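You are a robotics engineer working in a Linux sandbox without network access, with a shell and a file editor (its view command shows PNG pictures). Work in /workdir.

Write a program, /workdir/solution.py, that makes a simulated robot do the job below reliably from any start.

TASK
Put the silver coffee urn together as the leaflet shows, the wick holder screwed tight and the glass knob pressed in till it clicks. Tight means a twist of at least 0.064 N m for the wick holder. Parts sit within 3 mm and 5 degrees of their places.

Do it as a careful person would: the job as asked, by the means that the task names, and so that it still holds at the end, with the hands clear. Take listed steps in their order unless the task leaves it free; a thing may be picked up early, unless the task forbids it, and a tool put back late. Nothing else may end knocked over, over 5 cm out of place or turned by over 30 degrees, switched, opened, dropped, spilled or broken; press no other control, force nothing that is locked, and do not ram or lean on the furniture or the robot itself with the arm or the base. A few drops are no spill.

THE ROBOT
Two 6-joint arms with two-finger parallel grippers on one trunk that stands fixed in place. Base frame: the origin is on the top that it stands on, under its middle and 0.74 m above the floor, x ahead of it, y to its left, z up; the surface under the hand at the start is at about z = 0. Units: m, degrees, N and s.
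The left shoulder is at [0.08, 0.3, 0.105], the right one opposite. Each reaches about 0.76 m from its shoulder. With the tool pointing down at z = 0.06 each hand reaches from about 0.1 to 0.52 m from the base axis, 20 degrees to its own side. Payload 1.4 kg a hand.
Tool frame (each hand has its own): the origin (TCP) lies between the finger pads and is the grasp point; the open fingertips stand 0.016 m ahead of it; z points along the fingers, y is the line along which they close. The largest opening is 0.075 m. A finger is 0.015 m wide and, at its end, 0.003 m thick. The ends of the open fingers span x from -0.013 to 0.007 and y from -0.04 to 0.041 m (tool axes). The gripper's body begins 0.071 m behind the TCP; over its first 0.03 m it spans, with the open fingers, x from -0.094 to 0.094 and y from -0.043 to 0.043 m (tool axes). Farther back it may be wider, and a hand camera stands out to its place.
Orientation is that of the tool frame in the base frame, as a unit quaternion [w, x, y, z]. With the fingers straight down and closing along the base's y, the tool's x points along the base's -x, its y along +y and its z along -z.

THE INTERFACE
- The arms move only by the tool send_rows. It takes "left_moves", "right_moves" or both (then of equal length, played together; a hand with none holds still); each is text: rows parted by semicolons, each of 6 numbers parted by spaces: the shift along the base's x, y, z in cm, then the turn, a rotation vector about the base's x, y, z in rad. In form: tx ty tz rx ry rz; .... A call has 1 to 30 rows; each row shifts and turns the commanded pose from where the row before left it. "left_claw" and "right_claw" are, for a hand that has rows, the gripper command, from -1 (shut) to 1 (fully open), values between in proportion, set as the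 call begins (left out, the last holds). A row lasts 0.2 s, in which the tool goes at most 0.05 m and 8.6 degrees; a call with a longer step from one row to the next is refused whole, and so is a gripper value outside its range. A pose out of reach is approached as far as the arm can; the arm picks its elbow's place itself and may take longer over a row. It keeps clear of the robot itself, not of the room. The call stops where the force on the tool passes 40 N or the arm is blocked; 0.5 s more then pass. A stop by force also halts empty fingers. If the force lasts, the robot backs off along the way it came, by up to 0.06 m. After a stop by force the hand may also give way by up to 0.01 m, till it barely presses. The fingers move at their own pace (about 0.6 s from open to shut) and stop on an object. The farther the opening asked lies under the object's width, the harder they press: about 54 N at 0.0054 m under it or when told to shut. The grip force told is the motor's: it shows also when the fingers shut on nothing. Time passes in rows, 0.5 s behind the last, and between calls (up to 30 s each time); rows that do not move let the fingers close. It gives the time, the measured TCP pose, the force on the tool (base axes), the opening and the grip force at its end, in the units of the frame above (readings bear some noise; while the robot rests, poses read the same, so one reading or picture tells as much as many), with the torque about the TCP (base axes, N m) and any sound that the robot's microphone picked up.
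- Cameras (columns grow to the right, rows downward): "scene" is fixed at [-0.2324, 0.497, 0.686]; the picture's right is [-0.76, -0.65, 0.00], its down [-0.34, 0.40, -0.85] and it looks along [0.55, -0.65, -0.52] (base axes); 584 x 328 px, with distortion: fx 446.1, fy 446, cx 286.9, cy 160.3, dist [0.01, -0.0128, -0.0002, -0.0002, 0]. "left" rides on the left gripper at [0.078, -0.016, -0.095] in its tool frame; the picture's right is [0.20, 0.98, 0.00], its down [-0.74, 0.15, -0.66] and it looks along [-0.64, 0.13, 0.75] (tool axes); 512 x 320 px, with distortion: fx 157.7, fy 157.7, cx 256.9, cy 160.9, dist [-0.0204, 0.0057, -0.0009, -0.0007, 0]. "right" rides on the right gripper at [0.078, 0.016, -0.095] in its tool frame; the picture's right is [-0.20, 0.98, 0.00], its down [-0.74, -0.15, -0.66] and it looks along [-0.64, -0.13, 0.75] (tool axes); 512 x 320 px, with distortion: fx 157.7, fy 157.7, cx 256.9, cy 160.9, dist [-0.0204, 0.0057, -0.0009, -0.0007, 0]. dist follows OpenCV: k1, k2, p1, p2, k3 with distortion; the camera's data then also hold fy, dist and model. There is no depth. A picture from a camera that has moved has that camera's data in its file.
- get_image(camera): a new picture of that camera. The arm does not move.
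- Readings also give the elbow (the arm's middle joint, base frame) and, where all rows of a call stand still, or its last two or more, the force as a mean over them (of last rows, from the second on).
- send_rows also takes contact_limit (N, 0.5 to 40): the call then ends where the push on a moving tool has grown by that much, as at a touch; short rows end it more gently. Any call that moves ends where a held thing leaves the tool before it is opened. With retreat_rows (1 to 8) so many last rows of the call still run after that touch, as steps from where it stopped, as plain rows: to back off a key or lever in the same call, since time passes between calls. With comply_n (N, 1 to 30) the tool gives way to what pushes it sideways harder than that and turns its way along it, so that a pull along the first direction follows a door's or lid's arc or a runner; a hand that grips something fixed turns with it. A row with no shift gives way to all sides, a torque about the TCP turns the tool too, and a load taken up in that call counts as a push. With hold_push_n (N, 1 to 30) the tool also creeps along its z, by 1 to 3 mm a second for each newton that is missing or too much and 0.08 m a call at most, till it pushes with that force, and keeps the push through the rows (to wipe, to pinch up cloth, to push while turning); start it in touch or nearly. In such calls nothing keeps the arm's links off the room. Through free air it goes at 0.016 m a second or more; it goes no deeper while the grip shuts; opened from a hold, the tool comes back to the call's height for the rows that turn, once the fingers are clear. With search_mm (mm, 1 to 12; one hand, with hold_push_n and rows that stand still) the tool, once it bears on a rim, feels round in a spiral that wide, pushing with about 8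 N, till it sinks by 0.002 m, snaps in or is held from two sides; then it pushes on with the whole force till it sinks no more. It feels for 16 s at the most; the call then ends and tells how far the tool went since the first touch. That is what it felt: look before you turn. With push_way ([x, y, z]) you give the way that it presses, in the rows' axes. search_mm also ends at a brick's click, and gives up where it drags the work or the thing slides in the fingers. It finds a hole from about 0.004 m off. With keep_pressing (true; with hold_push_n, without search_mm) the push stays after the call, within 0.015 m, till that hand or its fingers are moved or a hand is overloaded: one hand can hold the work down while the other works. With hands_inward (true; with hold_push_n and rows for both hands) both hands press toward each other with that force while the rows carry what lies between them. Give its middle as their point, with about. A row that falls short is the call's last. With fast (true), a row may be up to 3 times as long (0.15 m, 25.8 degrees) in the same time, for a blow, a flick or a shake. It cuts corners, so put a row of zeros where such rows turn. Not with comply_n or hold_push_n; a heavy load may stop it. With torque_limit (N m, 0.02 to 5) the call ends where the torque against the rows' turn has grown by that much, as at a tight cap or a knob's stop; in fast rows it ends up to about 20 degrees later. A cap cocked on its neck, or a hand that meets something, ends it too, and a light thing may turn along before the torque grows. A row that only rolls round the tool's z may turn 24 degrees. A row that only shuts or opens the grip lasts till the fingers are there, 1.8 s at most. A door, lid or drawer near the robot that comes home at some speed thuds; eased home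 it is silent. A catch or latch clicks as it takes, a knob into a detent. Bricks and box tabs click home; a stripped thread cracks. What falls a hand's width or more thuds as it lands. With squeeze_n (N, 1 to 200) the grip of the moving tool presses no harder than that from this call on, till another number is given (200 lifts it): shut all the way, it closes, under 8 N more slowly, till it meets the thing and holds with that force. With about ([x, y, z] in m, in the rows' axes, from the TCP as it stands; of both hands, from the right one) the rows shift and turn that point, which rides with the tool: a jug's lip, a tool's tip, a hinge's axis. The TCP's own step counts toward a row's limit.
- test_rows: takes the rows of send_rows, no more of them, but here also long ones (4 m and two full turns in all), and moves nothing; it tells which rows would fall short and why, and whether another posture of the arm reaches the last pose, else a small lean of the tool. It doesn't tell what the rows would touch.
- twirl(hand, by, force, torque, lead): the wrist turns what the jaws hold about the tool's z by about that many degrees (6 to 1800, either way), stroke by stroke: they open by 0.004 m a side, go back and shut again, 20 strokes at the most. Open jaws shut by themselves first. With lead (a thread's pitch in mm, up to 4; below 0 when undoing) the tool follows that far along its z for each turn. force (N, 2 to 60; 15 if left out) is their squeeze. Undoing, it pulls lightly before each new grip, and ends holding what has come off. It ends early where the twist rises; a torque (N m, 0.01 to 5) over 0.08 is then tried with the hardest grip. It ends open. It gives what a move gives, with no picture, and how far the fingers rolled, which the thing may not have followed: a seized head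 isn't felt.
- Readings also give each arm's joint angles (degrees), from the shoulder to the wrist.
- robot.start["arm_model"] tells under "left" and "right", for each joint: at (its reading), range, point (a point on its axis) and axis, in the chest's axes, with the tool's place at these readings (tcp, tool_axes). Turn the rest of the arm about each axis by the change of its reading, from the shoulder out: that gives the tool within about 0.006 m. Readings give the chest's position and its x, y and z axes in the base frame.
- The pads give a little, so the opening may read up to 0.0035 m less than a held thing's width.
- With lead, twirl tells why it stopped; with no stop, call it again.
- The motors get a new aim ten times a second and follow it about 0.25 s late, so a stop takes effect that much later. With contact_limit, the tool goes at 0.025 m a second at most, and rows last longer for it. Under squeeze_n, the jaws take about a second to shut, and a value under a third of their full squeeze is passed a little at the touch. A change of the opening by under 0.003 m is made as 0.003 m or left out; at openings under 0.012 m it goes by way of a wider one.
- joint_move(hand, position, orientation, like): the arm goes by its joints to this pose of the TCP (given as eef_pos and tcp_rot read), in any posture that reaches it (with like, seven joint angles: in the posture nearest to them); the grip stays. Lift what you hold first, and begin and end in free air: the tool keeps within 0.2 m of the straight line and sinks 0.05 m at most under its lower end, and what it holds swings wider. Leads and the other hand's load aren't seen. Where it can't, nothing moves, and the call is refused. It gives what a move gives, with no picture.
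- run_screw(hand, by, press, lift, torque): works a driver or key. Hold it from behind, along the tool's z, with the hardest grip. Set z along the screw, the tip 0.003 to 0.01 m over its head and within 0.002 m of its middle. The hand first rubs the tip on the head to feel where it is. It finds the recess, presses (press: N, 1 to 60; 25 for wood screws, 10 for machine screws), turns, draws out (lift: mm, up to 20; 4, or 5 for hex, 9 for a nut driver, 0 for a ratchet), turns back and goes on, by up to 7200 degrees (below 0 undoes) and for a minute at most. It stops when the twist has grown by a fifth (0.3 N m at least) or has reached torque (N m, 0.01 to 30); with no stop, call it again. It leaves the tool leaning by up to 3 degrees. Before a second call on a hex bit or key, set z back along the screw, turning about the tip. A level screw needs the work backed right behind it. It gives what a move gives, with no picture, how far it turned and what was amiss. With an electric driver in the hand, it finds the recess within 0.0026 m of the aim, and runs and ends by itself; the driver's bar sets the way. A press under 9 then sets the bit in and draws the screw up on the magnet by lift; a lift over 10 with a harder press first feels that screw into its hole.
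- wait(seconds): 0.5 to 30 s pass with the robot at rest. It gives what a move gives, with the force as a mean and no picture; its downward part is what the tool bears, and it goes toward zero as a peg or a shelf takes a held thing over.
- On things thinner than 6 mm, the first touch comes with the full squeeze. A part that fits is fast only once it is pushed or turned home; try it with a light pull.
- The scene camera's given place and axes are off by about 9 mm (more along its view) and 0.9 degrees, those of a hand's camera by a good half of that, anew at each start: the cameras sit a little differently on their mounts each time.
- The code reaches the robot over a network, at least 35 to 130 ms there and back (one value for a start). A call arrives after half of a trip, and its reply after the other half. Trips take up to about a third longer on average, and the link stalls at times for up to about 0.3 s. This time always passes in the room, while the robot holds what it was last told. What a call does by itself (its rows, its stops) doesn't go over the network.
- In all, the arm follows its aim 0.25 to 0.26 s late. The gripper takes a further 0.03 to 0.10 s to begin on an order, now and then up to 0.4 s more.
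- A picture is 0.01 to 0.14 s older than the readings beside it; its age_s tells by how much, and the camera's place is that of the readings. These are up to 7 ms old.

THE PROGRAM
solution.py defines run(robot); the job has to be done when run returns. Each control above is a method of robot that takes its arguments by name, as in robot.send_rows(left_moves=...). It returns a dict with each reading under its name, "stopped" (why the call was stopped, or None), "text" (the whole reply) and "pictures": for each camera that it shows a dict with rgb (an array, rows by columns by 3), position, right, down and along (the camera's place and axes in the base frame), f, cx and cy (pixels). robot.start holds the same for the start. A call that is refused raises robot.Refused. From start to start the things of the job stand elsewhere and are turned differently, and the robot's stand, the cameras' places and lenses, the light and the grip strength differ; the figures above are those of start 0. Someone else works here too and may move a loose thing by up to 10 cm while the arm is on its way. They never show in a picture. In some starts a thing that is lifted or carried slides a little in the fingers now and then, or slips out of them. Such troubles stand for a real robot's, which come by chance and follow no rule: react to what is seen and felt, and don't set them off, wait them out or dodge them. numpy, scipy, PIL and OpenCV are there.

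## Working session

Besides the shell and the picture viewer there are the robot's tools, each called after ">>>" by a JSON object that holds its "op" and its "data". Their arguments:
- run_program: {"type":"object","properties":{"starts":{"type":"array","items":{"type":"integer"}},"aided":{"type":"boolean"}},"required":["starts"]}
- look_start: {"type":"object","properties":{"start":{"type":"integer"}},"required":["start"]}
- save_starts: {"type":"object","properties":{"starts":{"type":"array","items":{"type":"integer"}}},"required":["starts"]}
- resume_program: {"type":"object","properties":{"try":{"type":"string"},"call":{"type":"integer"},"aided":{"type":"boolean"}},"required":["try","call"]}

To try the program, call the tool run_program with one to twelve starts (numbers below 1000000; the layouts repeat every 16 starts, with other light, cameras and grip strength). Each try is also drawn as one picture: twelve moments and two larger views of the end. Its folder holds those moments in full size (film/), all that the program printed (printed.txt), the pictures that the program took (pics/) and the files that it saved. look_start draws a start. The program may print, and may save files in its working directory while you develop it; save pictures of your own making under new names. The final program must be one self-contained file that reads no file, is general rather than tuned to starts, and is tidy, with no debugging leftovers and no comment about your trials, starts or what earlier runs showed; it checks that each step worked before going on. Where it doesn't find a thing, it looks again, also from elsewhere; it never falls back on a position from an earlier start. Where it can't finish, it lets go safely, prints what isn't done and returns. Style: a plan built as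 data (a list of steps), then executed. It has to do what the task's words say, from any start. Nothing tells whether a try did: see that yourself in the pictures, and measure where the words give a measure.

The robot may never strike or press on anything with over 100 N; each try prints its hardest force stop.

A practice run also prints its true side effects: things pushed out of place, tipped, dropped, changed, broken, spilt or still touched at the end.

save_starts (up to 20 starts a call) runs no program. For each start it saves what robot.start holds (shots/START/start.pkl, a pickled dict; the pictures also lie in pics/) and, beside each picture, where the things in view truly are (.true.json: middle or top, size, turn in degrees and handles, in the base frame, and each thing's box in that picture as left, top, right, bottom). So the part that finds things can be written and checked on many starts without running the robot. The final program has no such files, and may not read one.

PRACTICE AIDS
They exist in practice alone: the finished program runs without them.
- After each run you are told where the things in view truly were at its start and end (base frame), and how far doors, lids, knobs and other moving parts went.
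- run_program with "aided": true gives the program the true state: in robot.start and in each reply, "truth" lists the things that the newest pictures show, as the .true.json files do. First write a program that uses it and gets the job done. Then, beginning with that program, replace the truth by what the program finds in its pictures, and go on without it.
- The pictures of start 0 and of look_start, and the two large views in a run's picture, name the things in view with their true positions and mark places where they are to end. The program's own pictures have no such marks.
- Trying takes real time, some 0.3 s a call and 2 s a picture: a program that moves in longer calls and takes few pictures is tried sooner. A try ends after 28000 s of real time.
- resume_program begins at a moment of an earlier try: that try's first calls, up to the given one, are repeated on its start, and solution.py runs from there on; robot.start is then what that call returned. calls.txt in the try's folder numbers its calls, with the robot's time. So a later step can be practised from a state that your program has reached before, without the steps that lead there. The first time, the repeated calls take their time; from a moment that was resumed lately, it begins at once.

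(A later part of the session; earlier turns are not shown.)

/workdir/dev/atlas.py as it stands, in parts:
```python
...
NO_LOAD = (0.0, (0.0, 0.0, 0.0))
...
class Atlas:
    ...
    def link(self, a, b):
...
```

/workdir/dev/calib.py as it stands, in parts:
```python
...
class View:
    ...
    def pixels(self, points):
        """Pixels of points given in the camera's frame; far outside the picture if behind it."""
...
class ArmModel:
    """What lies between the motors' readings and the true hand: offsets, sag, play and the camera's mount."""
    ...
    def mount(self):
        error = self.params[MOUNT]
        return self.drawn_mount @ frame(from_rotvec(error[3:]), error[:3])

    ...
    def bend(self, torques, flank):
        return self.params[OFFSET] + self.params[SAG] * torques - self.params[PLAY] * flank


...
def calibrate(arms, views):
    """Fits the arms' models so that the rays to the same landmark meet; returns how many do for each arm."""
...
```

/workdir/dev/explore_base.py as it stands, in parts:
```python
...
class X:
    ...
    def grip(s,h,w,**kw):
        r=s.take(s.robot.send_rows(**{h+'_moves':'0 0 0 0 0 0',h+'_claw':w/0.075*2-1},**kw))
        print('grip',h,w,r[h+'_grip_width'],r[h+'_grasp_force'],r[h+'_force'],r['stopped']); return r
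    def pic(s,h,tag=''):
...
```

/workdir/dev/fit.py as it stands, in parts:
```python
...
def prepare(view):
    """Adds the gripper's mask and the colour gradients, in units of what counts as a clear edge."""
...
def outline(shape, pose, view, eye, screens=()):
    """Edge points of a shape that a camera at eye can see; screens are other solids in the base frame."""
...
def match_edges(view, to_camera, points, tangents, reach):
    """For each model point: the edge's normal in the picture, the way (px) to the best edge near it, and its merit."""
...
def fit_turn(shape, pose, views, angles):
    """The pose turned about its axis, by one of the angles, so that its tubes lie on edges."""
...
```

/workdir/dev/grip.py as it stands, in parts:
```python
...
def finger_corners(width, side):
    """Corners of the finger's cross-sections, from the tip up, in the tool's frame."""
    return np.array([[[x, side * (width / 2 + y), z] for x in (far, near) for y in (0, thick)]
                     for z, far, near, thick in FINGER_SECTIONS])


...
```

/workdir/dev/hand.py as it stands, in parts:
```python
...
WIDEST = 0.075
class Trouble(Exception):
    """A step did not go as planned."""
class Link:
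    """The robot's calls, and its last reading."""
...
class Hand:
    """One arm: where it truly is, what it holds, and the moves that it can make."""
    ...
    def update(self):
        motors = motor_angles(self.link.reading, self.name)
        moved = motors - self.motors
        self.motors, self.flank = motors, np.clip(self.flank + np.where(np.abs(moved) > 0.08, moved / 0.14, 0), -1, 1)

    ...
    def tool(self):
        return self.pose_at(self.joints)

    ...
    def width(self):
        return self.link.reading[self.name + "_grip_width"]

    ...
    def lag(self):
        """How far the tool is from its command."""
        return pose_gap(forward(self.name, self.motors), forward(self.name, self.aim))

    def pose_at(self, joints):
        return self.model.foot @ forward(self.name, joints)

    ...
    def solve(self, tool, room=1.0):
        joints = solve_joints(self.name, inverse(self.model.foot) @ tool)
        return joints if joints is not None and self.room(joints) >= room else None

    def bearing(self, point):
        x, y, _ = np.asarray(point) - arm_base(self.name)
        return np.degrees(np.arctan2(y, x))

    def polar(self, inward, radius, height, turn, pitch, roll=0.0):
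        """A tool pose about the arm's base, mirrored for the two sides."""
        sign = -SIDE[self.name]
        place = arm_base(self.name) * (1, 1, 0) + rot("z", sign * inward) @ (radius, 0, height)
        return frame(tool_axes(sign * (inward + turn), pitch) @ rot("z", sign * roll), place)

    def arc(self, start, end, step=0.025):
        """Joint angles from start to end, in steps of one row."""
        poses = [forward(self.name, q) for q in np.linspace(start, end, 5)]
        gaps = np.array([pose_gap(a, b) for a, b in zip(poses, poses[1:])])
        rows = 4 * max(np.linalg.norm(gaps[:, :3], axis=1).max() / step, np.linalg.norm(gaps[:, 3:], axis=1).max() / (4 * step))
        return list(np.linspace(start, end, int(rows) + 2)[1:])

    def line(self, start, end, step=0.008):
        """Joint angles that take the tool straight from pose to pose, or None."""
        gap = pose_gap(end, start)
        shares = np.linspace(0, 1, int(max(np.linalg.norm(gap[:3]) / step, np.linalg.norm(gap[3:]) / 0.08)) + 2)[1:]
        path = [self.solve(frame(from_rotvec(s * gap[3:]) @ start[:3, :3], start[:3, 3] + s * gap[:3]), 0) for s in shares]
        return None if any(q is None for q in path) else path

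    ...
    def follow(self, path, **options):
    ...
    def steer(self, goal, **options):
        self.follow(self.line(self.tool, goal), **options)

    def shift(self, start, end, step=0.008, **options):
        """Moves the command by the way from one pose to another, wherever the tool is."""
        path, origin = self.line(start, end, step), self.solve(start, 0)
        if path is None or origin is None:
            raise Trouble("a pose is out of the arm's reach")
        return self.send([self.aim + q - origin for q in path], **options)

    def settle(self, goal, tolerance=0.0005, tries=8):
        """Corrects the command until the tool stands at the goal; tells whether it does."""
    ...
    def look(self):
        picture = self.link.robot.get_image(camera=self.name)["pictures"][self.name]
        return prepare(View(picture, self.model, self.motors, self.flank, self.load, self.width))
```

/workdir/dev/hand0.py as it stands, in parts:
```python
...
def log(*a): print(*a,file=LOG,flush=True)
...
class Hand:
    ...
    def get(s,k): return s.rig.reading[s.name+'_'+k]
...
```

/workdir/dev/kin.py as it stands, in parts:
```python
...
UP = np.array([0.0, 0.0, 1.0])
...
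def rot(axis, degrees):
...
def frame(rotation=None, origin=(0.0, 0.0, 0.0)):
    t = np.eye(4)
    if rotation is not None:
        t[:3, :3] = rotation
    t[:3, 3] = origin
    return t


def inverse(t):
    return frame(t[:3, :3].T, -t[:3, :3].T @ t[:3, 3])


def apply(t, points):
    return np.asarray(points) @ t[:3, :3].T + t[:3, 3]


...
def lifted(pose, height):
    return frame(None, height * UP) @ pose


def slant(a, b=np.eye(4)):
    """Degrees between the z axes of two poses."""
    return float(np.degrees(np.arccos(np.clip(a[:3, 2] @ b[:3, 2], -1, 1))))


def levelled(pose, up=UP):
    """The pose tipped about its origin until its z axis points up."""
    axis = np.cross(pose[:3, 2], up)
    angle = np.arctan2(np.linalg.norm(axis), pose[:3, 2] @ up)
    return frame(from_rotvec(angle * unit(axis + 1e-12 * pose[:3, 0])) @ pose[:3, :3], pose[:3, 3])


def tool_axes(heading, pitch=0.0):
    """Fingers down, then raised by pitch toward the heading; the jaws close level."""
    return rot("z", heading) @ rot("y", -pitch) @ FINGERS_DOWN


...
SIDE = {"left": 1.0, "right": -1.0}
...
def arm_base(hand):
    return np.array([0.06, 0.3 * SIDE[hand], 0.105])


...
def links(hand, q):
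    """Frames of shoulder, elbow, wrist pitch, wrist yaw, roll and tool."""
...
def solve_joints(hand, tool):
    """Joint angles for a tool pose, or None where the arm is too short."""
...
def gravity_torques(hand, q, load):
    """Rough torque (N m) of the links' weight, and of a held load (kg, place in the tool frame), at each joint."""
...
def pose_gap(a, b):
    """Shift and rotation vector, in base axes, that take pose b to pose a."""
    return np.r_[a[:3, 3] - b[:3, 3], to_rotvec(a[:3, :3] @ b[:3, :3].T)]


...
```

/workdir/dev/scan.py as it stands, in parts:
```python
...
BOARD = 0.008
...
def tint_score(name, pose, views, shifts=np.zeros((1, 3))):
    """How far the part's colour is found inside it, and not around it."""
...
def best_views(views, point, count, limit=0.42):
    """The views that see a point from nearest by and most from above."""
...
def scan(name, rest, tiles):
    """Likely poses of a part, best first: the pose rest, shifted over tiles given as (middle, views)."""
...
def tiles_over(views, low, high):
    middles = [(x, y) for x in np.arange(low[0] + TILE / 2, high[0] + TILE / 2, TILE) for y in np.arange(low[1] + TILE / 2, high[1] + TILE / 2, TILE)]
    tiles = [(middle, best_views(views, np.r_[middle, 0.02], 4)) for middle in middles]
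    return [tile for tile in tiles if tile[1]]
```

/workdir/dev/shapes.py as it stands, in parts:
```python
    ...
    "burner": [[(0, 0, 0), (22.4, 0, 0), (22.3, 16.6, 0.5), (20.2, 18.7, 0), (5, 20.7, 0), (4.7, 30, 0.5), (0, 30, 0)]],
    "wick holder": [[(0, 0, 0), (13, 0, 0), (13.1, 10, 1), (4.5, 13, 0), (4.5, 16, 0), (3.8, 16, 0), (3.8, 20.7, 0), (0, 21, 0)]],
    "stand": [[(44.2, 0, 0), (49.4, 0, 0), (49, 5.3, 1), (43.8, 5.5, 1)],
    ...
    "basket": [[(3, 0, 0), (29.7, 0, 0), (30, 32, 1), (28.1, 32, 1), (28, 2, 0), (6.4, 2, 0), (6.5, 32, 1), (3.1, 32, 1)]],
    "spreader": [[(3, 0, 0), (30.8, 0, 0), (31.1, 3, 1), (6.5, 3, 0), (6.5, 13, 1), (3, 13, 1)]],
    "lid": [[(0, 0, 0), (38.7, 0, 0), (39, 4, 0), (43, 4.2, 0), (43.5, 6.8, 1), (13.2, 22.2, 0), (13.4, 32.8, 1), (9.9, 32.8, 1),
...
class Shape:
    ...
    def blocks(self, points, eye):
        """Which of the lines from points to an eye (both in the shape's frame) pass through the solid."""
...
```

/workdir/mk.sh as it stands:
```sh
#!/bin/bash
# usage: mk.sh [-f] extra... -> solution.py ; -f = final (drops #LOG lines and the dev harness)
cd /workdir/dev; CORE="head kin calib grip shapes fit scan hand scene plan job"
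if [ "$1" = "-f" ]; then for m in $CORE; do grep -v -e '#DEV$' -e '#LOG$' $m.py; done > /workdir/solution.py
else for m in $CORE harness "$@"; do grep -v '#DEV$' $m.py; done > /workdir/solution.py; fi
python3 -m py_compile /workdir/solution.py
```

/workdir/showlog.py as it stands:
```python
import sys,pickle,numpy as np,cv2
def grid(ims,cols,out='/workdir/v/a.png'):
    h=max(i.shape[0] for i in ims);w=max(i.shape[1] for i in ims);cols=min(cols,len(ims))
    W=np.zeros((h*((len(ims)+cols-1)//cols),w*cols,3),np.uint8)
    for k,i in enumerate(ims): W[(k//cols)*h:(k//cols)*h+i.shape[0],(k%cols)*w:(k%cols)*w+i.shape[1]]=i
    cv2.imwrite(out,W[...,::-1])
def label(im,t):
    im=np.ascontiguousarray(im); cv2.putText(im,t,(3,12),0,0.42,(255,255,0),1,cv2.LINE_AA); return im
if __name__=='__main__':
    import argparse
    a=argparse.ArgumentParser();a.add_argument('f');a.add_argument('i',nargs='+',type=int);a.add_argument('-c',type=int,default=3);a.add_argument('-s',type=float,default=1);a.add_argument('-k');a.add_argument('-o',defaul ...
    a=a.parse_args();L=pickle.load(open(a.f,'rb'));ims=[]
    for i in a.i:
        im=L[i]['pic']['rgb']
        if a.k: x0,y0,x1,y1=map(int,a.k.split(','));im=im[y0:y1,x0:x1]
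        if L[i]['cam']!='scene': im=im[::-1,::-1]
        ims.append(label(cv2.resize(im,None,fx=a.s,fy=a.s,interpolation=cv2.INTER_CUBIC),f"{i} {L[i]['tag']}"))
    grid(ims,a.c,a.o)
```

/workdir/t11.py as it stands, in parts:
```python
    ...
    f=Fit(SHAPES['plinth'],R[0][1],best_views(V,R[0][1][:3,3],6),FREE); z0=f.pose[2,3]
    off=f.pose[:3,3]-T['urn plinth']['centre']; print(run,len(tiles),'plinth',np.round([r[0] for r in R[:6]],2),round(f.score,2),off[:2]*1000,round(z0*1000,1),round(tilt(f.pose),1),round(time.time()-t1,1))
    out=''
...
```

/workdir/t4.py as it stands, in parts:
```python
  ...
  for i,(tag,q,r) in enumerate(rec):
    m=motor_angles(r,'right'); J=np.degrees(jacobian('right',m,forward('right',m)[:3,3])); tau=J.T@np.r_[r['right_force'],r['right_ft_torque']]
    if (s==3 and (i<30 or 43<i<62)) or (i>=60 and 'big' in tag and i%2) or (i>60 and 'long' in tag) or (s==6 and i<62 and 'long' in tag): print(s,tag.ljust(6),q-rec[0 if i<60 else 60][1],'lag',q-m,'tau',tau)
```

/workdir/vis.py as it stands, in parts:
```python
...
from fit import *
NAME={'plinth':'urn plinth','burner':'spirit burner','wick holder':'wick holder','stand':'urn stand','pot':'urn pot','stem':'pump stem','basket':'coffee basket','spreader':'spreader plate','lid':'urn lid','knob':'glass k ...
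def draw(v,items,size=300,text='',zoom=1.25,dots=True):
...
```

```bash
cd /workdir && cat > dev/scene.py <<'E'
from hand import *  #DEV

# ---------------------------------------------------------------- the table
LOOSE = np.array([0.01, 0.01, 0.01, 0.2, 0.2, 0.2])
KNOWN = np.array([0.001, 0.001, 0.0007, 0.012, 0.012, 0.012])
WORK_AREA = (0.08, -0.75), (0.5, 0.55)
BY_SIZE = ("pot", "stand", "lid", "basket", "spreader", "burner", "stem", "wick holder", "knob")
TOPPLED = {"knob": (53, 90)}
CONVINCING = 0.3


def middle_of(name, pose):
    return apply(pose, SHAPES[name].middle)


def tipped(name, pose, tilt, bearing):
    """The pose tipped about the part's middle."""
    middle = middle_of(name, pose)
    return frame(rot("z", bearing) @ rot("y", tilt) @ rot("z", -bearing), middle) @ frame(None, -middle) @ pose


def hand_body(hand, width):
    """Points on the hand, in the tool's frame, and the radius of the ball round each."""
    levels = np.array([16, 11, 6, 0, -7, -15, -24, -36, -50, -70]) / 1000
    points = [PALM, np.array([[x, y, -0.071] for x in (-0.094, -0.06, -0.025, 0.012) for y in (-0.045, -0.015, 0.015, 0.045)])]
    for side in (-1, 1):
        corners = finger_corners(width, side)[::-1].reshape(len(FINGER_SECTIONS), 12)
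        rings = np.column_stack([np.interp(levels, corners[:, 2], column) for column in corners.T]).reshape(-1, 4, 3)
        points += [rings.reshape(-1, 3), (rings[:, :2] + rings[:, 2:]).reshape(-1, 3) / 2]
    points, camera = np.vstack(points), hand.model.mount[:3, 3]
    balls = [(*camera, 0.02), (0.05, camera[1], -0.108, 0.01), (0.025, camera[1], -0.118, 0.012), (-0.044, 0, -0.125, 0.045), (-0.044, 0, -0.17, 0.045)]
    return np.vstack([points, np.array(balls)[:, :3]]), np.r_[np.zeros(len(points)), np.array(balls)[:, 3]]


def distance_to_bar(points, start, end):
    way = end - start
    share = np.clip((points - start) @ way / (way @ way), 0, 1)
    return np.linalg.norm(points - start - share[:, None] * way, axis=1)


class Scene:
    """Where the parts are believed to be."""

    def __init__(self):
        self.poses, self.table = {}, 0.0

    def screens(self, name):
        return [(SHAPES[other], pose) for other, pose in self.poses.items() if other != name]

    def taken(self, name, pose):
        """Whether another part already fills that place."""
        skin = apply(pose, SHAPES[name].skin)
        for shape, other in self.screens(name):
            apart = np.linalg.norm((middle_of(name, pose) - apply(other, shape.middle))[:2])
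            if apart < 0.7 * (shape.radius + SHAPES[name].radius) or shape.distance(apply(inverse(other), skin)).min() < -0.004:
                return True
        return False

    def fit(self, name, guesses, views, spread=LOOSE):
        """The best fit from several guesses at a part's pose."""
        shape, screens = SHAPES[name], self.screens(name)
        fits = [Fit(shape, guess, views, spread, screens) for guess in guesses]
        best = max(fits, key=lambda fit: fit.score - 0.02 * (fit is not fits[0]))
        return Fit(shape, best.pose, views, spread, screens)

    def variants(self, name, pose):
        """A part standing there, leaning on an edge, or fallen over."""
        guesses = [pose] + [tipped(name, pose, 14, bearing) for bearing in range(0, 360, 60)]
        return guesses + [tipped(name, pose, tilt, bearing) for tilt in TOPPLED.get(name, ()) for bearing in range(0, 360, 45)]

    def search(self, name, views, tiles, levels):
        """The best fit of a part anywhere on the tiles, or None."""
        found = [item for level in levels for item in scan(name, frame(None, level * UP), tiles)]
        fits = []
        for _, pose in sorted(found, key=lambda item: -item[0]):
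            nearest = best_views(views, middle_of(name, pose), 5, 0.5)
            if nearest and not self.taken(name, pose):
                fit = self.fit(name, [pose], nearest)
                fit.views, fit.start = nearest, pose
                fits.append(fit)
            if len(fits) == 5:
                break
        if not fits:
            return None
        best = max(fits, key=lambda fit: fit.score * min(1.0, 2 * tint_score(name, fit.pose, fit.views)[0]))
        fit = self.fit(name, [best.pose] + self.variants(name, best.start)[1:], best.views)
        note("search", name, [round(f.score, 2) for f in fits], round(fit.score, 2), fit.pose[:3, 3] * 1000, round(slant(fit.pose), 1))  #LOG
        if name in FOLD:
            fit.pose = fit_turn(SHAPES[name], fit.pose, best_views(views, middle_of(name, fit.pose), 10, 0.5), range(0, FOLD[name], 3))
        return fit if fit.score > CONVINCING else None

    def gaps(self, hand, path, width, carried=None, ignore=()):
        """The least distance, along a path, from the hand and what it carries to each obstacle."""
        body, radius = hand_body(hand, width)
        if carried:
            name, hold = carried
            body, radius = np.vstack([body, apply(hold, SHAPES[name].skin)]), np.r_[radius, SHAPES[name].skin_radius]
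        clouds = [apply(hand.pose_at(joints), body) for joints in path]
        base = arm_base(hand.name)
        own = min(np.min(distance_to_bar(cloud, base, links(hand.name, joints)[1][:3, 3]) - radius) for cloud, joints in zip(clouds, path))
        points, radius = np.vstack(clouds), np.tile(radius, len(path))
        back = max([0.425] + [middle_of(n, p)[0] + SHAPES[n].radius + 0.005 for n, p in self.poses.items()])
        gaps = [own - 0.04, np.min(distance_to_bar(points, base, base * (1, 1, 0)) - radius) - 0.055,
                np.min(np.hypot(points[:, 0], points[:, 1]) - radius) - 0.055,
                np.min(points[:, 2] - radius) - self.table - BOARD,
                np.min(back + 0.3 * points[:, 2] - points[:, 0] - radius)]
        for name, pose in self.poses.items():
            near = np.sum((points - middle_of(name, pose))**2, 1) < (radius + SHAPES[name].radius + SHAPES[name].height / 2 + 0.06)**2
            if name in ignore or not near.any():
                gaps.append(0.06)
            else:
                gaps.append(np.min(SHAPES[name].distance(apply(inverse(pose), points[near])) - radius[near]))
        return np.minimum(gaps, 0.06)
E
cat > dev/plan.py <<'E'
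from scene import *  #DEV

# ----------------------------------------------------------------- planning
Grip = namedtuple("Grip", "span height depth offset pitch squeeze")
# In mm: the width gripped, the height of the grip on the part, how far past the TCP it lies on the pads and how far
# from the part's axis; then the best pitch of the fingers (degrees) and the squeeze (N).
GRIPS = {
    "burner": Grip(44.8, 12.5, 11.5, 0, 5, 30),
    "wick holder": Grip(26, 6.5, 12, 0, 0, 30),
    "stand": Grip(5.5, 56, 5, 33.2, 10, 200),
    "pot": Grip(3.2, 81, 3, 41.3, 20, 200),
    "stem": Grip(5.2, 81, 8, 0, 35, 200),
    "basket": Grip(13, 25, 8, 0, 30, 200),
    "spreader": Grip(13, 10.5, 12, 0, 20, 200),
    "lid": Grip(26.6, 29.5, 12, 0, 25, 200),
    "knob": Grip(26.6, 16, 9, 0, 25, 25),
}
HOVER, LEEWAY = 0.045, 0.015


def opening(name, slack=0.014):
    return GRIPS[name].span / 1000 + slack


def carried(hand):
    return (hand.held, hand.hold) if hand.held else None


def route(scene, hand, goal, width):
    """Legs of joint angles that lead to the goal clear of everything."""
    start, load = hand.joints, carried(hand)
    needed = np.minimum(np.minimum(scene.gaps(hand, [start], width, load), scene.gaps(hand, [goal], width, load)) - 0.002, LEEWAY)

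    def free(a, b):
        return np.all(scene.gaps(hand, hand.arc(a, b, 0.015), width, load) >= needed)

    def length(*stops):
        return np.linalg.norm(np.diff(stops, axis=0) * (3, 3, 3, 1.5, 1, 0.7), axis=1).sum()

    if free(start, goal):
        return [goal]
    random, vias = np.random.default_rng(0), []
    for _ in range(400):
        near = hand.pose_at(start + random.uniform(-0.2, 1.2) * (goal - start))
        heading = hand.bearing(near[:3, 3]) + random.normal(0, 10)
        place = arm_base(hand.name) * (1, 1, 0) + rot("z", heading) @ (random.uniform(0.17, 0.38), 0, random.uniform(0.12, 0.35))
        joints = hand.solve(frame(tool_axes(heading + random.normal(0, 25), random.uniform(0, 55)), place), 3)
        if joints is not None and np.all(scene.gaps(hand, [joints], width, load) >= needed):
            vias.append(joints)
    for via in sorted(vias, key=lambda via: length(start, via, goal))[:80]:
        if free(start, via) and free(via, goal):
            return [via, goal]
    outward = [via for via in sorted(vias, key=lambda via: length(start, via))[:60] if free(start, via)]
    inward = [via for via in sorted(vias, key=lambda via: length(via, goal))[:60] if free(via, goal)]
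    for first, second in sorted(product(outward, inward), key=lambda pair: length(start, *pair, goal))[:200]:
        if free(first, second):
            return [first, second, goal]
    raise Trouble(f"the {hand.name} arm has no clear way")


def strain(scene, hand, tool, rise, width, load=None, ignore=()):
    """How awkward it is for the hand to come straight down to a pose; infinite if it can't."""
    path = [hand.solve(lifted(tool, height), 1.5) for height in (rise, 0)]
    if any(joints is None for joints in path):
        return np.inf
    path = hand.line(lifted(tool, rise), tool, 0.012)
    gaps = scene.gaps(hand, path, width, load, ignore) if path else np.zeros(1)
    if gaps.min() < 0.0005:
        return np.inf
    crowding = np.sum(np.maximum(1 - gaps / 0.015, 0)**2)
    return 3 * crowding + max(1 - min(map(hand.room, path)) / 10, 0)**2 + (path[-1][4] / 45)**2 + (path[-1][5] / 100)**2


def grasp_pose(name, spin, pitch, side):
    """The tool's pose in the part's frame."""
    grip = GRIPS[name]
    on_part = frame(rot("z", spin)) @ frame(tool_axes(0, pitch), (0, side * grip.offset / 1000, grip.height / 1000))
    return on_part @ frame(None, (0.001, 0, -grip.depth / 1000))


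def best_placing(scene, hand, name, hold, targets, rise):
    """The least strain of setting a part down at one of the targets, and that target."""
    others = Scene()
    others.poses, others.table = {n: p for n, p in scene.poses.items() if n != name}, scene.table
    costs = [strain(others, hand, target @ inverse(hold), rise, opening(name, 0.009)) for target in targets]
    return min(costs), targets[int(np.argmin(costs))]


def best_grasp(scene, hands, name, targets, rise):
    """The hand and the grasp that suit both taking a part and setting it down at one of the targets."""
    grip, pose, options = GRIPS[name], scene.poses[name], []
    for hand, side in product(hands, (1, -1) if grip.offset else (1,)):
        for pitch in grip.pitch + np.arange(-15, 21, 5):
            grasps = [grasp_pose(name, spin, pitch, side) for spin in range(0, 360, 10)]
            costs = [strain(scene, hand, pose @ grasp, HOVER, opening(name)) + ((pitch - grip.pitch) / 15)**2 for grasp in grasps]
            options += [(costs[k], hand, grasps[k]) for k in np.argsort(costs)[:8 if len(targets) < 8 else 1] if costs[k] < np.inf]
    best = np.inf, None, None
    for cost, hand, grasp in sorted(options, key=lambda option: option[0]):
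        if cost < best[0]:
            total = cost + best_placing(scene, hand, name, inverse(grasp), targets, rise)[0]
            best = (total, hand, grasp) if total < best[0] else best
    return best


def stations(scene, hand, name, turns, width):
    """Joint angles from which the hand's camera has a good look at a part, one set for each turn about it."""
    shape, pose, options = SHAPES[name], scene.poses[name], []
    top = middle_of(name, pose) + 0.3 * shape.height * UP
    marks = apply(pose, shape.skin[::len(shape.skin) // 25])
    for turn, pitch in product(range(-75, 76, 15), range(0, 60, 10)):
        axes = tool_axes(hand.bearing(top) + turn, pitch)
        for distance in 0.04 + 0.5 * shape.radius + np.array([0, 0.025, 0.05]):
            joints = hand.solve(frame(axes, top - distance * axes[:, 2]), 3)
            if joints is not None and scene.gaps(hand, [joints], width).min() > LEEWAY:
                eye = (hand.pose_at(joints) @ hand.model.mount)[:3, 3]
                hidden = np.any([other.blocks(apply(inverse(place), marks), apply(inverse(place), eye)) for other, place in scene.screens(name)
                                 if np.linalg.norm(place[:2, 3] - top[:2]) < 0.15] + [np.zeros(len(marks), bool)], 0)
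                options.append((turn, 4 * hidden.mean() + ((pitch - 15) / 30)**2 + 15 * distance, joints))
                break
    if not options:
        raise Trouble(f"the {hand.name} hand can't get a look at the {name}")
    return [min(options, key=lambda option: option[1] + ((option[0] - turn) / 20)**2)[2] for turn in turns]
E
cat > dev/head.py <<'E'
from collections import namedtuple
from itertools import product

import cv2
import numpy as np
from scipy import ndimage, sparse
from scipy.spatial.distance import cdist
from scipy.spatial.transform import Rotation
E
cat > dev/job.py <<'E'
from plan import *  #DEV

# ------------------------------------------------------------------ the job
Step = namedtuple("Step", "part base seat entry clear finish")
# In mm: the part's foot over its base's foot when home, the lift from there at which the close fit begins,
# and the lift at which it is free to move sideways.
STEPS = [
    Step("burner", "plinth", 8, 6, 6, None),
    Step("wick holder", "burner", 20, 10, 10, "screw"),
    Step("stand", "plinth", 8, 6, 44, None),
    Step("pot", "stand", 57, 5, 5, None),
    Step("stem", "pot", 3, 10, 85, None),
    Step("basket", "stem", 40, 50, 50, None),
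    Step("spreader", "stem", 72, 18, 18, None),
    Step("lid", "pot", 82.7, 5, 12, None),
    Step("knob", "lid", 27.8, 5, 5, "press"),
]
# Tool poses about an arm's base: degrees inward, radius, height, then turn, pitch and roll of the tool.
SWEEP = [(0, 0.30, 0.155, 0, 6), (-20, 0.29, 0.16, 20, 8), (-25, 0.20, 0.165, 10, 3), (0, 0.18, 0.165, 0, 3), (25, 0.18, 0.165, 0, 3),
         (50, 0.19, 0.165, -5, 3), (55, 0.29, 0.16, -15, 8), (28, 0.30, 0.16, 0, 8), (28, 0.30, 0.20, -25, 25), (50, 0.32, 0.22, -45, 35, 10),
         (55, 0.26, 0.26, -35, 42, -20), (30, 0.24, 0.28, -10, 42, -25), (5, 0.23, 0.25, 25, 35, -10), (-15, 0.26, 0.22, 40, 35, 15),
         (-5, 0.32, 0.2, 25, 50, 30), (10, 0.31, 0.28, 0, 55, 10), (35, 0.34, 0.2, -15, 55, -15), (20, 0.26, 0.18, 10, 25, 20)]
OUTER_SWEEP = [(-65, 0.29, 0.16, 20, 8), (-45, 0.2, 0.165, 0, 3), (-40, 0.29, 0.16, -10, 8)]
PARKING = [(-20, 0.2, 0.17, 0, 5), (-45, 0.22, 0.17, 0, 5), (45, 0.22, 0.17, 0, 5), (-60, 0.22, 0.17, 0, 5)]
IN_HAND = np.array([0.002, 0.002, 0.002, 0.04, 0.04, 0.04])


class Job:
    def __init__(self, robot):
        self.link, self.scene = Link(robot), Scene()
        self.hands = list(self.link.hands.values())

    # -- getting about

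    def go(self, hand, joints, width=None):
        for stop in route(self.scene, hand, joints, max(width or 0, hand.width)):
            hand.follow(hand.arc(hand.joints, stop), **({"width": width} if width else {}))

    def park(self, hand):
        for place in PARKING:
            joints = hand.solve(hand.polar(*place))
            if self.scene.gaps(hand, [joints], hand.width).min() > 0.04:
                if np.abs(joints - hand.joints).max() > 2:
                    self.go(hand, joints)
                return

    # -- looking

    def survey(self):
        views = []
        for hand in self.hands:
            inward = -SIDE[hand.name] * hand.bearing(hand.tool[:3, 3])
            sweep = [(inward, 0.28, 0.16, 0, 6)] + OUTER_SWEEP * int(inward < -45) + SWEEP
            for k, place in enumerate(sweep):
                hand.follow(hand.arc(hand.joints, hand.solve(hand.polar(*place), -5)), width=WIDEST)
                views += [hand.look()] * (k > 0)
            hand.follow(hand.arc(hand.joints, hand.solve(hand.polar(*PARKING[0]))))
        counts = calibrate([hand.model for hand in self.hands], views)
        note("calibrated", counts)  #LOG
        scene, tiles = self.scene, tiles_over(views, *WORK_AREA)
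        plinth = scene.search("plinth", views, tiles, (-0.008, -0.003, 0.003, 0.008))
        scene.poses["plinth"], scene.table = plinth.pose, plinth.pose[2, 3]
        for name in BY_SIZE:
            fit = scene.search(name, views, tiles, [scene.table + BOARD])
            if fit:
                scene.poses[name] = fit.pose
        note_survey(self, views)  #LOG

    def inspect(self, hand, name, width, turns=(-40, 40)):
        views = []
        for joints in sorted(stations(self.scene, hand, name, turns, width), key=lambda q: np.linalg.norm(q - hand.joints)):
            self.go(hand, joints, width)
            views.append(hand.look())
        pose = self.scene.poses[name]
        fit = self.scene.fit(name, self.scene.variants(name, pose), views)
        if name in FOLD:
            fit.pose = fit_turn(SHAPES[name], fit.pose, views, range(0, FOLD[name], 3))
        self.scene.poses[name] = fit.pose
        note_fit(self, "inspect", name, fit, views, pose)  #LOG
        return views

    # -- handling

    def targets(self, step):
        seat = levelled(self.scene.poses[step.base] @ frame(None, step.seat / 1000 * UP))
        return [seat @ frame(rot("z", turn)) for turn in range(0, 360, 90 if step.part == "pot" else 10)]

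    def take(self, step):
        scene, name = self.scene, step.part
        rise = step.clear / 1000 + 0.012
        cost, hand, grasp = best_grasp(scene, self.hands, name, self.targets(step), rise)
        for other in self.hands:
            if other is not hand:
                self.park(other)
        views = self.inspect(hand, name, opening(name))
        cost, hand, grasp = best_grasp(scene, [hand], name, self.targets(step), rise)
        goal = scene.poses[name] @ grasp
        note("grasp", name, hand.name, round(cost, 2), hand.solve(goal), "pitch", 180 - slant(grasp))  #LOG
        self.go(hand, hand.solve(lifted(goal, HOVER)))
        hand.steer(lifted(goal, 0.025))
        view = hand.look()
        fit = Fit(SHAPES[name], scene.poses[name], [view], KNOWN, scene.screens(name))
        note_fit(self, "hover", name, fit, [view], scene.poses[name])  #LOG
        scene.poses[name] = fit.pose
        goal = fit.pose @ grasp
        hand.settle(lifted(goal, 0.02), 0.001, 3)
        hand.shift(lifted(goal, 0.02), lifted(goal, 0.002), 0.005)
        hand.settle(goal, 0.0006, 4)
        hand.grip(0.0, squeeze_n=GRIPS[name].squeeze)
        hand.held, hand.hold = name, inverse(hand.tool) @ scene.poses.pop(name)
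        hand.hold[1, 3] = inverse(grasp)[1, 3]
        hand.steer(lifted(hand.tool, HOVER))
        self.check_hold(hand, hand.look())
        return hand

    def check_hold(self, hand, view):
        fit = Fit(SHAPES[hand.held], hand.hold, [view], IN_HAND, held=True)
        note_fit(self, "held", hand.held, fit, [view], hand.hold)  #LOG
        hand.hold = fit.pose

    def bring(self, hand, step):
        scene, name = self.scene, step.part
        rise = step.clear / 1000 + 0.012
        cost, target = best_placing(scene, hand, name, hand.hold, self.targets(step), rise)
        note("placing", name, round(cost, 2), hand.solve(target @ inverse(hand.hold)))  #LOG
        self.go(hand, hand.solve(lifted(target, rise) @ inverse(hand.hold)))
        for lift in (rise, step.entry / 1000 + 0.005):
            hand.steer(lifted(target, lift) @ inverse(hand.hold))
            view = hand.look()
            self.check_hold(hand, view)
            screens = scene.screens(step.base) + [(SHAPES[name], view.tool @ hand.hold)]
            fit = Fit(SHAPES[step.base], scene.poses[step.base], [view], KNOWN, screens)
            note_fit(self, "base", step.base, fit, [view], scene.poses[step.base])  #LOG
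            scene.poses[step.base] = fit.pose
            target[:3, 3] = self.targets(step)[0][:3, 3]
        return target

    def lower(self, hand, step, target):
        goal = target @ inverse(hand.hold)
        entry = step.entry / 1000
        hand.settle(lifted(goal, entry + 0.004), 0.0006, 3)
        hand.settle(lifted(goal, entry + 0.002), 0.0004, 6)
        note_gap(hand, goal)  #LOG
        lift = entry + 0.002
        while lift > -0.008:
            hand.shift(lifted(goal, lift), lifted(goal, lift - 0.002), 0.001)
            lift -= 0.002
            note_gap(hand, goal)  #LOG
            if hand.lag[2] > 0.004:
                break

    def release(self, hand, step):
        name = hand.held
        hand.settle(hand.tool)
        hand.grip(opening(name, 0.009))
        self.scene.poses[name], hand.held = hand.tool @ hand.hold, None
        rise = min(step.clear / 1000 + 0.012, 0.035)
        hand.steer(lifted(hand.tool, max(rise, 0.025)))

    def fit_part(self, step):
        hand = self.take(step)
        target = self.bring(hand, step)
        checkpoint(self, step.part + " brought", target=target)  #LOG
        self.lower(hand, step, target)
        self.release(hand, step)
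        self.inspect(hand, step.part, hand.width)
        note_seat(self, step)  #LOG
E
cat > dev/harness.py <<'E'
from job import *  #DEV
import pickle, os, sys, time, traceback
np.set_printoptions(precision=1, suppress=True, linewidth=200)
LOG = open('log.txt', 'w'); os.makedirs('ov', exist_ok=True)
TRUE = {'plinth':'urn plinth','burner':'spirit burner','wick holder':'wick holder','stand':'urn stand','pot':'urn pot','stem':'pump stem','basket':'coffee basket','spreader':'spreader plate','lid':'urn lid','knob':'glass knob'}
class Spy:
    def __init__(s, robot, calls=0):
        s.robot, s.start, s.Refused, s.calls = robot, robot.start, robot.Refused, calls; s.truth = {}; s.time = 0; s.see(robot.start)
    def see(s, r):
        s.time = r.get('time_s', s.time)
        for t in r.get('truth', None) or []: s.truth[t['name']] = dict(t, call=s.calls)
        return r
    def __getattr__(s, k):
        f = getattr(s.robot, k)
        def call(**kw):
            r = f(**kw); s.calls += 1; return s.see(r)
        return call
SPY = None; FITS = []
def note(*a): print(f'[{SPY.calls} {SPY.time:.0f}s]', *a, file=LOG, flush=True)
PLAIN = {'stopped','text','time_s','pictures','truth','chest position','chest axes'}
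def note_call(hand, options):
    r = hand.link.reading; n = hand.name
    extra = {k: v for k, v in r.items() if k not in PLAIN and not k.startswith(('left_', 'right_'))}
    if extra or r['stopped'] or 'leant' in r['text']: note('  !!', r['stopped'], extra, 'LEANT' * ('leant' in r['text']))
    print(SPY.calls, n, 'rows', options[n + '_moves'].count(';') + 1, {k: v for k, v in options.items() if 'moves' not in k}, 'tcp', hand.tool[:3, 3] * 1000, 'lag', hand.lag[:3] * 1000, 'F', r[n + '_force'], 'T', r[n + '_ft_torque'], 'w', r[n + '_grip_width'], r[n + '_grasp_force'], file=CALLS, flush=True)
CALLS = open('moves.txt', 'w')
def note_gap(hand, goal):
    r = hand.link.reading; n = hand.name
    note('   gap', pose_gap(hand.tool, goal)[:3] * 1000, 'lag', hand.lag[:3] * 1000, 'F', r[n + '_force'], 'T', r[n + '_ft_torque'], 'w', r[n + '_grip_width'])
def truth_of(name):
    t = SPY.truth.get(TRUE[name])
    return '' if not t else f"true@{t['call']} {np.array(t['centre']) * 1000} yaw {t['yaw']} tilt {t['tilt']}"
def overlay(v, shape, pose, eye, text, size=256):
    c = apply(inverse(eye) @ pose, shape.middle); p = v.pixels(c); h = max(30, 1.3 * np.hypot(shape.radius, shape.height / 2) * v.focal[0] / max(c[2], .03)); s = size / (2 * h)
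    A = np.array([[-s, 0, size / 2 + s * p[0]], [0, -s, size / 2 + s * p[1]]])
    im = cv2.warpAffine((255 * (v.rgb / 255.)**.8).astype(np.uint8), A, (size, size), flags=cv2.INTER_CUBIC)
    P, T, w = outline(shape, pose, v, eye)
    if len(P):
        m = match_edges(v, inverse(eye) @ pose, P, T, 0.8)[2]
        for q, mm in zip(v.pixels(apply(inverse(eye) @ pose, P)) @ A[:, :2].T + A[:, 2], m): cv2.circle(im, tuple(np.int32(q * 8)), 6, (int(255 * (1 - mm)), int(255 * min(1, mm * 1.5)), 0), -1, cv2.LINE_AA, 3)
    cv2.putText(im, text, (3, 12), 0, 0.42, (255, 255, 0), 1, cv2.LINE_AA)
    return im
def slim(v): return {k: x for k, x in vars(v).items() if k not in ('tensor', 'clues', 'usable', 'hidden', 'arm')} | dict(hand=v.arm.name)
def note_fit(job, tag, name, fit, views, before):
    held = tag == 'held'; g = pose_gap(fit.pose, before)
    note(tag, name, 'score %.2f' % fit.score, (fit.merits / (fit.sizes + 10) * 100).round(), 'at', fit.pose[:3, 3] * 1000, 'tilt %.1f' % slant(fit.pose), 'moved', g[:3] * 1000, np.degrees(g[3:]), '' if held else truth_of(name))
    k = len(FITS); FITS.append(k)
    for i, v in enumerate(views):
        cv2.imwrite(f'ov/{SPY.calls:04d}_{k:03d}_{i}.jpg', overlay(v, SHAPES[name], fit.pose, v.arm.mount if held else v.pose, f'{SPY.calls} {tag} {name} {fit.score:.2f}')[..., ::-1])
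    with open('fits.pkl', 'ab') as f: pickle.dump(dict(call=SPY.calls, tag=tag, name=name, pose=fit.pose, before=before, views=[slim(v) for v in views], poses=dict(job.scene.poses), truth=dict(SPY.truth), table=job.scene.table,
        held={h.name: (h.held, h.hold) for h in job.hands}), f)
def note_survey(job, views):
    for n, p in job.scene.poses.items(): note(' ', n, middle_of(n, p) * 1000, 'tilt %.1f' % slant(p), truth_of(n))
    pickle.dump(dict(views=[slim(v) for v in views], arms={h.name: vars(h.model) for h in job.hands}, poses=job.scene.poses, table=job.scene.table, truth=dict(SPY.truth)), open('survey.pkl', 'wb'))
def note_seat(job, step):
    P = job.scene.poses; note('SEAT', step.part, 'on', step.base, (P[step.part][:3, 3] - P[step.base][:3, 3]) * 1000, 'tilt %.1f' % slant(P[step.part], P[step.base]), truth_of(step.part), '|', truth_of(step.base))
def checkpoint(job, tag, **extra):
    state = dict(calls=SPY.calls, extra=extra, scene=vars(job.scene), job={k: v for k, v in vars(job).items() if k not in ('link', 'scene', 'hands')},
                 hands={h.name: ({k: v for k, v in vars(h).items() if k not in ('link', 'model')}, vars(h.model)) for h in job.hands}, truth=SPY.truth)
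    pickle.dump(state, open(f'ck_{SPY.calls}.pkl', 'wb')); note('CHECKPOINT', tag)
def begin(robot, path=None):
    global SPY
    SPY = Spy(robot)
    if not path: return Job(SPY), {}
    state = pickle.load(open(path, 'rb')); SPY.calls = state['calls']; SPY.truth = state['truth']
    job = Job.__new__(Job); job.link = Link.__new__(Link); job.link.robot, job.link.reading = SPY, robot.start; job.link.hands = {}
    job.scene = Scene(); vars(job.scene).update(state['scene']); vars(job).update(state['job'])
    for n, (h, m) in state['hands'].items():
        hand = job.link.hands[n] = Hand.__new__(Hand); vars(hand).update(h); hand.link = job.link; hand.model = ArmModel.__new__(ArmModel); vars(hand.model).update(m)
    job.hands = list(job.link.hands.values())
    return job, state['extra']
E
cat > dev/x1.py <<'E'
def run(robot):
    job, _ = begin(robot)
    job.survey(); checkpoint(job, 'survey')
    for step in STEPS[:1]:
        job.fit_part(step); checkpoint(job, step.part)
    step = STEPS[1]; hand = job.take(step); target = job.bring(hand, step); checkpoint(job, 'wick brought', target=target)
    job.lower(hand, step, target); checkpoint(job, 'wick lowered', target=target)
E
cat > ov.py <<'E'
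import sys,glob,cv2
from showlog import grid
run=sys.argv[1]; lo,hi=(int(sys.argv[2]),int(sys.argv[3])) if len(sys.argv)>3 else (0,99999)
F=[f for f in sorted(glob.glob(run+'/ov/*.jpg')) if lo<=int(f.split('/')[-1][:4])<=hi]
grid([cv2.imread(f)[...,::-1] for f in F],int(sys.argv[4]) if len(sys.argv)>4 else 6); print(len(F))
E
cat > t16.py <<'E'
# offline planner test on recorded surveys
import sys,pickle,time,glob; sys.path.insert(0,'/workdir/dev')
import numpy as np
np.set_printoptions(precision=0,suppress=True,linewidth=200)
import builtins
for f in ('note','note_call','note_fit','note_gap','note_survey','note_seat','checkpoint'): setattr(builtins,f,lambda *a,**k:None)
from job import *
def fakehand(model):
    h=Hand.__new__(Hand); h.name=model.name; h.model=model; h.held=h.hold=None; h.flank=np.zeros(6); h.motors=solve_joints(h.name,h.polar(*PARKING[0])); return h
if __name__=='__main__':
  for run in sys.argv[1:]:
    arms,V=pickle.load(open(f'{run}/cal.pkl','rb')); [prepare(v) for v in V]; t=time.time()
    job=Job.__new__(Job); job.scene=scene=Scene(); job.hands=[fakehand(m) for m in arms.values()]
    tiles=tiles_over(V,*WORK_AREA); pl=scene.search('plinth',V,tiles,(-.008,-.003,.003,.008)); scene.poses['plinth'],scene.table=pl.pose,pl.pose[2,3]
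    out=''
    for n in BY_SIZE:
        f=scene.search(n,V,tiles,[scene.table+BOARD])
        if f: scene.poses[n]=f.pose; out+=f' {n[:4]} {f.score:.2f}/{slant(f.pose):.0f}'
    print(run,round(time.time()-t),out)
    for step in STEPS:
        if step.part not in scene.poses: continue
        t=time.time(); rise=step.clear/1000+.012
        cost,hand,grasp=best_grasp(scene,job.hands,step.part,job.targets(step),rise)
        if hand is None: print('  ',step.part,'NO GRASP'); scene.poses[step.part]=job.targets(step)[0]; continue
        t1=time.time(); st=stations(scene,hand,step.part,(-40,40),opening(step.part)); t2=time.time()
        c2,target=best_placing(scene,hand,step.part,inverse(grasp),job.targets(step),rise)
        q0=hand.solve(lifted(scene.poses.pop(step.part)@grasp,HOVER)); q1=hand.solve(lifted(target,rise)@grasp); hand.motors=q0-hand.model.bend(gravity_torques(hand.name,q0,NO_LOAD),0); hand.held,hand.hold=step.part,inverse(grasp)
        try: legs=len(route(scene,hand,q1,opening(step.part,0)))
        except Trouble: legs='NONE'
        hand.held=None; scene.poses[step.part]=target
        print('  ',step.part[:6],hand.name[0],'%.1f %.1f'%(cost-c2,c2),'pitch %.0f'%(180-slant(grasp)),q0,q1,legs,'%.1f %.1f %.1f'%(t1-t,t2-t1,time.time()-t2))
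E
python3 t16.py runs/008_start17 runs/008_start26 2>&1 | tail -30
```

```text
runs/008_start17 11  pot 0.66/1 stan 0.63/4 lid 0.85/1 bask 0.59/1 spre 0.81/1 burn 0.59/2 stem 0.72/1 wick 0.64/3 knob 0.48/9
   burner l 1.3 3.0 pitch 0 [-18.  -8. 124.  67.  -1.  -8.] [-39.  28.  88.  64.  -0.  10.] 1 0.7 0.1 0.0
   wick h l 3.8 1.9 pitch 5 [-20.  21.  94.  69.   3. -70.] [-40.  33.  78.  75.  -0.   1.] 1 0.5 0.1 0.0
   stand l 1.6 0.0 pitch 10 [ 39. -18. 122.  66.  -3.   8.] [-45.  16.  87.  68.  -1.  -3.] 2 0.9 0.1 0.4
   pot l 1.5 0.0 pitch 20 [ 10.  -2. 104.  59.  -0.  -1.] [-33.   7.  90.  64.   1.   4.] 2 0.7 0.1 0.3
   stem r 0.8 0.0 pitch 35 [ 21.  -6. 110.  42.  -1.  -2.] [56. 27. 45. 73. -3. -4.] 2 0.4 0.1 0.3
   basket l 1.3 0.6 pitch 20 [-61.  22.  88.  51.  -2.  -3.] [-40.   9.  78.  73.   0.   1.] 2 0.9 0.1 0.3
   spread r 4.0 1.5 pitch 25 [ 11. -24. 136.  44.   1.   1.] [56. 32. 48. 74. -2. -4.] 1 0.4 0.1 0.0
   lid l 1.6 0.0 pitch 20 [-53.  42.  55.  64.  -1.   1.] [-40.  10.  75.  76.   0.   1.] 2 0.5 0.1 0.3
   knob l 1.6 1.3 pitch 20 [-75.  54.  40.  59.  -7. -12.] [-40.  10.  73.  77.   0.   1.] 2 0.5 0.0 0.2
runs/008_start26 11  pot 0.58/1 stan 0.56/0 lid 0.76/1 bask 0.59/1 spre 0.67/2 burn 0.51/2 stem 0.53/4 wick 0.63/2 knob 0.55/51
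   burner r 1.4 3.3 pitch 5 [ 41.  -5. 121.  61.  -1. -21.] [-13. -13. 134.  54.  -1. -10.] 1 0.8 0.1 0.0
   wick h r 4.6 1.8 pitch 0 [  19.    9.  108.   64.    0. -108.] [-12.  -9. 127.  62.   0.  -2.] 1 0.5 0.1 0.0
   stand r 1.6 0.0 pitch 10 [ 63.   6. 101.  63.   3.  15.] [ -1. -21. 122.  69.  -0.  -2.] 2 1.5 0.1 0.7
   pot r 1.5 0.0 pitch 20 [30. 13. 89. 60.  6. 16.] [-24. -31. 119.  72.  -3.  -9.] 1 0.8 0.1 0.0
   stem r 0.9 0.0 pitch 35 [-45.  18.  88.  36.  -4.  -3.] [-11. -35. 103.  77.  -2.  -3.] 2 0.3 0.0 0.2
   basket r 1.3 0.6 pitch 20 [-43. -14. 127.  46.   2.   5.] [-12. -26. 108.  78.  -1.  -2.] 2 0.5 0.1 0.3
   spread r 3.8 1.4 pitch 15 [-52.  10. 105.  51.   3.  15.] [-12. -23. 108.  80.  -1.  -2.] 2 0.4 0.1 0.2
   lid r 1.7 0.0 pitch 25 [-33.   5. 108.  44.  10.  24.] [-11. -31. 108.  77.  -1.  -2.] 2 0.4 0.1 0.3
   knob NO GRASP
```

```bash
cd /workdir && python3 - <<'E'
s=open('dev/job.py').read()
s=s.replace('''        cost, hand, grasp = best_grasp(scene, self.hands, name, self.targets(step), rise)
        for other''','''        hand = min(self.hands, key=lambda hand: np.linalg.norm(scene.poses[name][:3, 3] - arm_base(hand.name)))
        for other''')
open('dev/job.py','w').write(s)
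E
./mk.sh x1 && echo ok
```

```text
ok
```

>>> {"op": "run_program", "data": {"starts": [3], "aided": true}}

```text
start 3: the program ran to its end; ended at 164 s after 149 calls; force stops 0; side effects: urn wick is still touched; picture: runs/009_start3/film.png
truly, at the start (base frame, m): urn plinth middle [0.262, 0.094, 0.007], turned -22.0 degrees; spirit burner middle [0.229, 0.235, 0.023], turned -18.0 degrees; urn stand middle [0.208, 0.345, 0.039], turned 100.0 degrees; urn pot middle [0.36, 0.336, 0.052], turned -180.0 degrees; pump stem middle [0.37, -0.23, 0.053], turned -90.0 degrees; coffee basket middle [0.249, -0.1, 0.024], turned -81.0 degrees; spreader plate middle [0.253, -0.199, 0.015], turned 14.0 degrees; urn lid middle [0.355, -0.085, 0.025], turned -90.0 degrees; wick holder middle [0.321, 0.216, 0.019], turned -166.0 degrees; glass knob middle [0.328, -0.161, 0.022], turned 34.0 degrees; pot board middle [0.305, 0.315, 0.004], turned -90.0 degrees; folded t-shirt middle [0.565, -0.36, 0.031], turned 91.0 degrees; folded t-shirt middle [0.555, -0.364, 0.01], turned 89.0 degrees; basket board middle [0.305, -0.145, 0.004], turned -90.0 degrees; sailboat t-shirt middle [0.296, -0.497, 0.032], its own corners (two of the hem, then the upper outer ends) [[0.3, -0.576, 0.001], [0.292, -0.504, 0.001], [0.394, -0.448, 0.001], [0.219, -0.552, 0.001]], the middle of its top edge [0.318, -0.413, 0.005], 21% lying open; napkin holder middle [0.558, 0.47, 0.011], turned -90.0 degrees
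truly, at the end (base frame, m): urn plinth middle [0.262, 0.094, 0.007], turned -22.0 degrees; spirit burner middle [0.262, 0.093, 0.024], turned -9.0 degrees; urn stand middle [0.208, 0.345, 0.039], turned 100.0 degrees; urn pot middle [0.36, 0.336, 0.052], turned -180.0 degrees; pump stem middle [0.37, -0.23, 0.053], turned -90.0 degrees; coffee basket middle [0.249, -0.1, 0.024], turned -81.0 degrees; spreader plate middle [0.253, -0.199, 0.015], turned 14.0 degrees; urn lid middle [0.355, -0.085, 0.025], turned -90.0 degrees; wick holder middle [0.261, 0.093, 0.044], turned 174.0 degrees; glass knob middle [0.328, -0.161, 0.022], turned 34.0 degrees; sailboat t-shirt middle [0.296, -0.497, 0.032], its own corners (two of the hem, then the upper outer ends) [[0.3, -0.576, 0.001], [0.292, -0.504, 0.001], [0.394, -0.448, 0.001], [0.219, -0.552, 0.001]], the middle of its top edge [0.318, -0.413, 0.005], 21% lying open; pot board middle [0.305, 0.315, 0.004], turned -90.0 degrees; basket board middle [0.305, -0.145, 0.004], turned -90.0 degrees; urn leaflet middle [0.561, 0.082, 0.133], turned -83.0 degrees; folded t-shirt middle [0.565, -0.36, 0.031], turned 91.0 degrees; folded t-shirt middle [0.555, -0.364, 0.01], turned 89.0 degrees
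```

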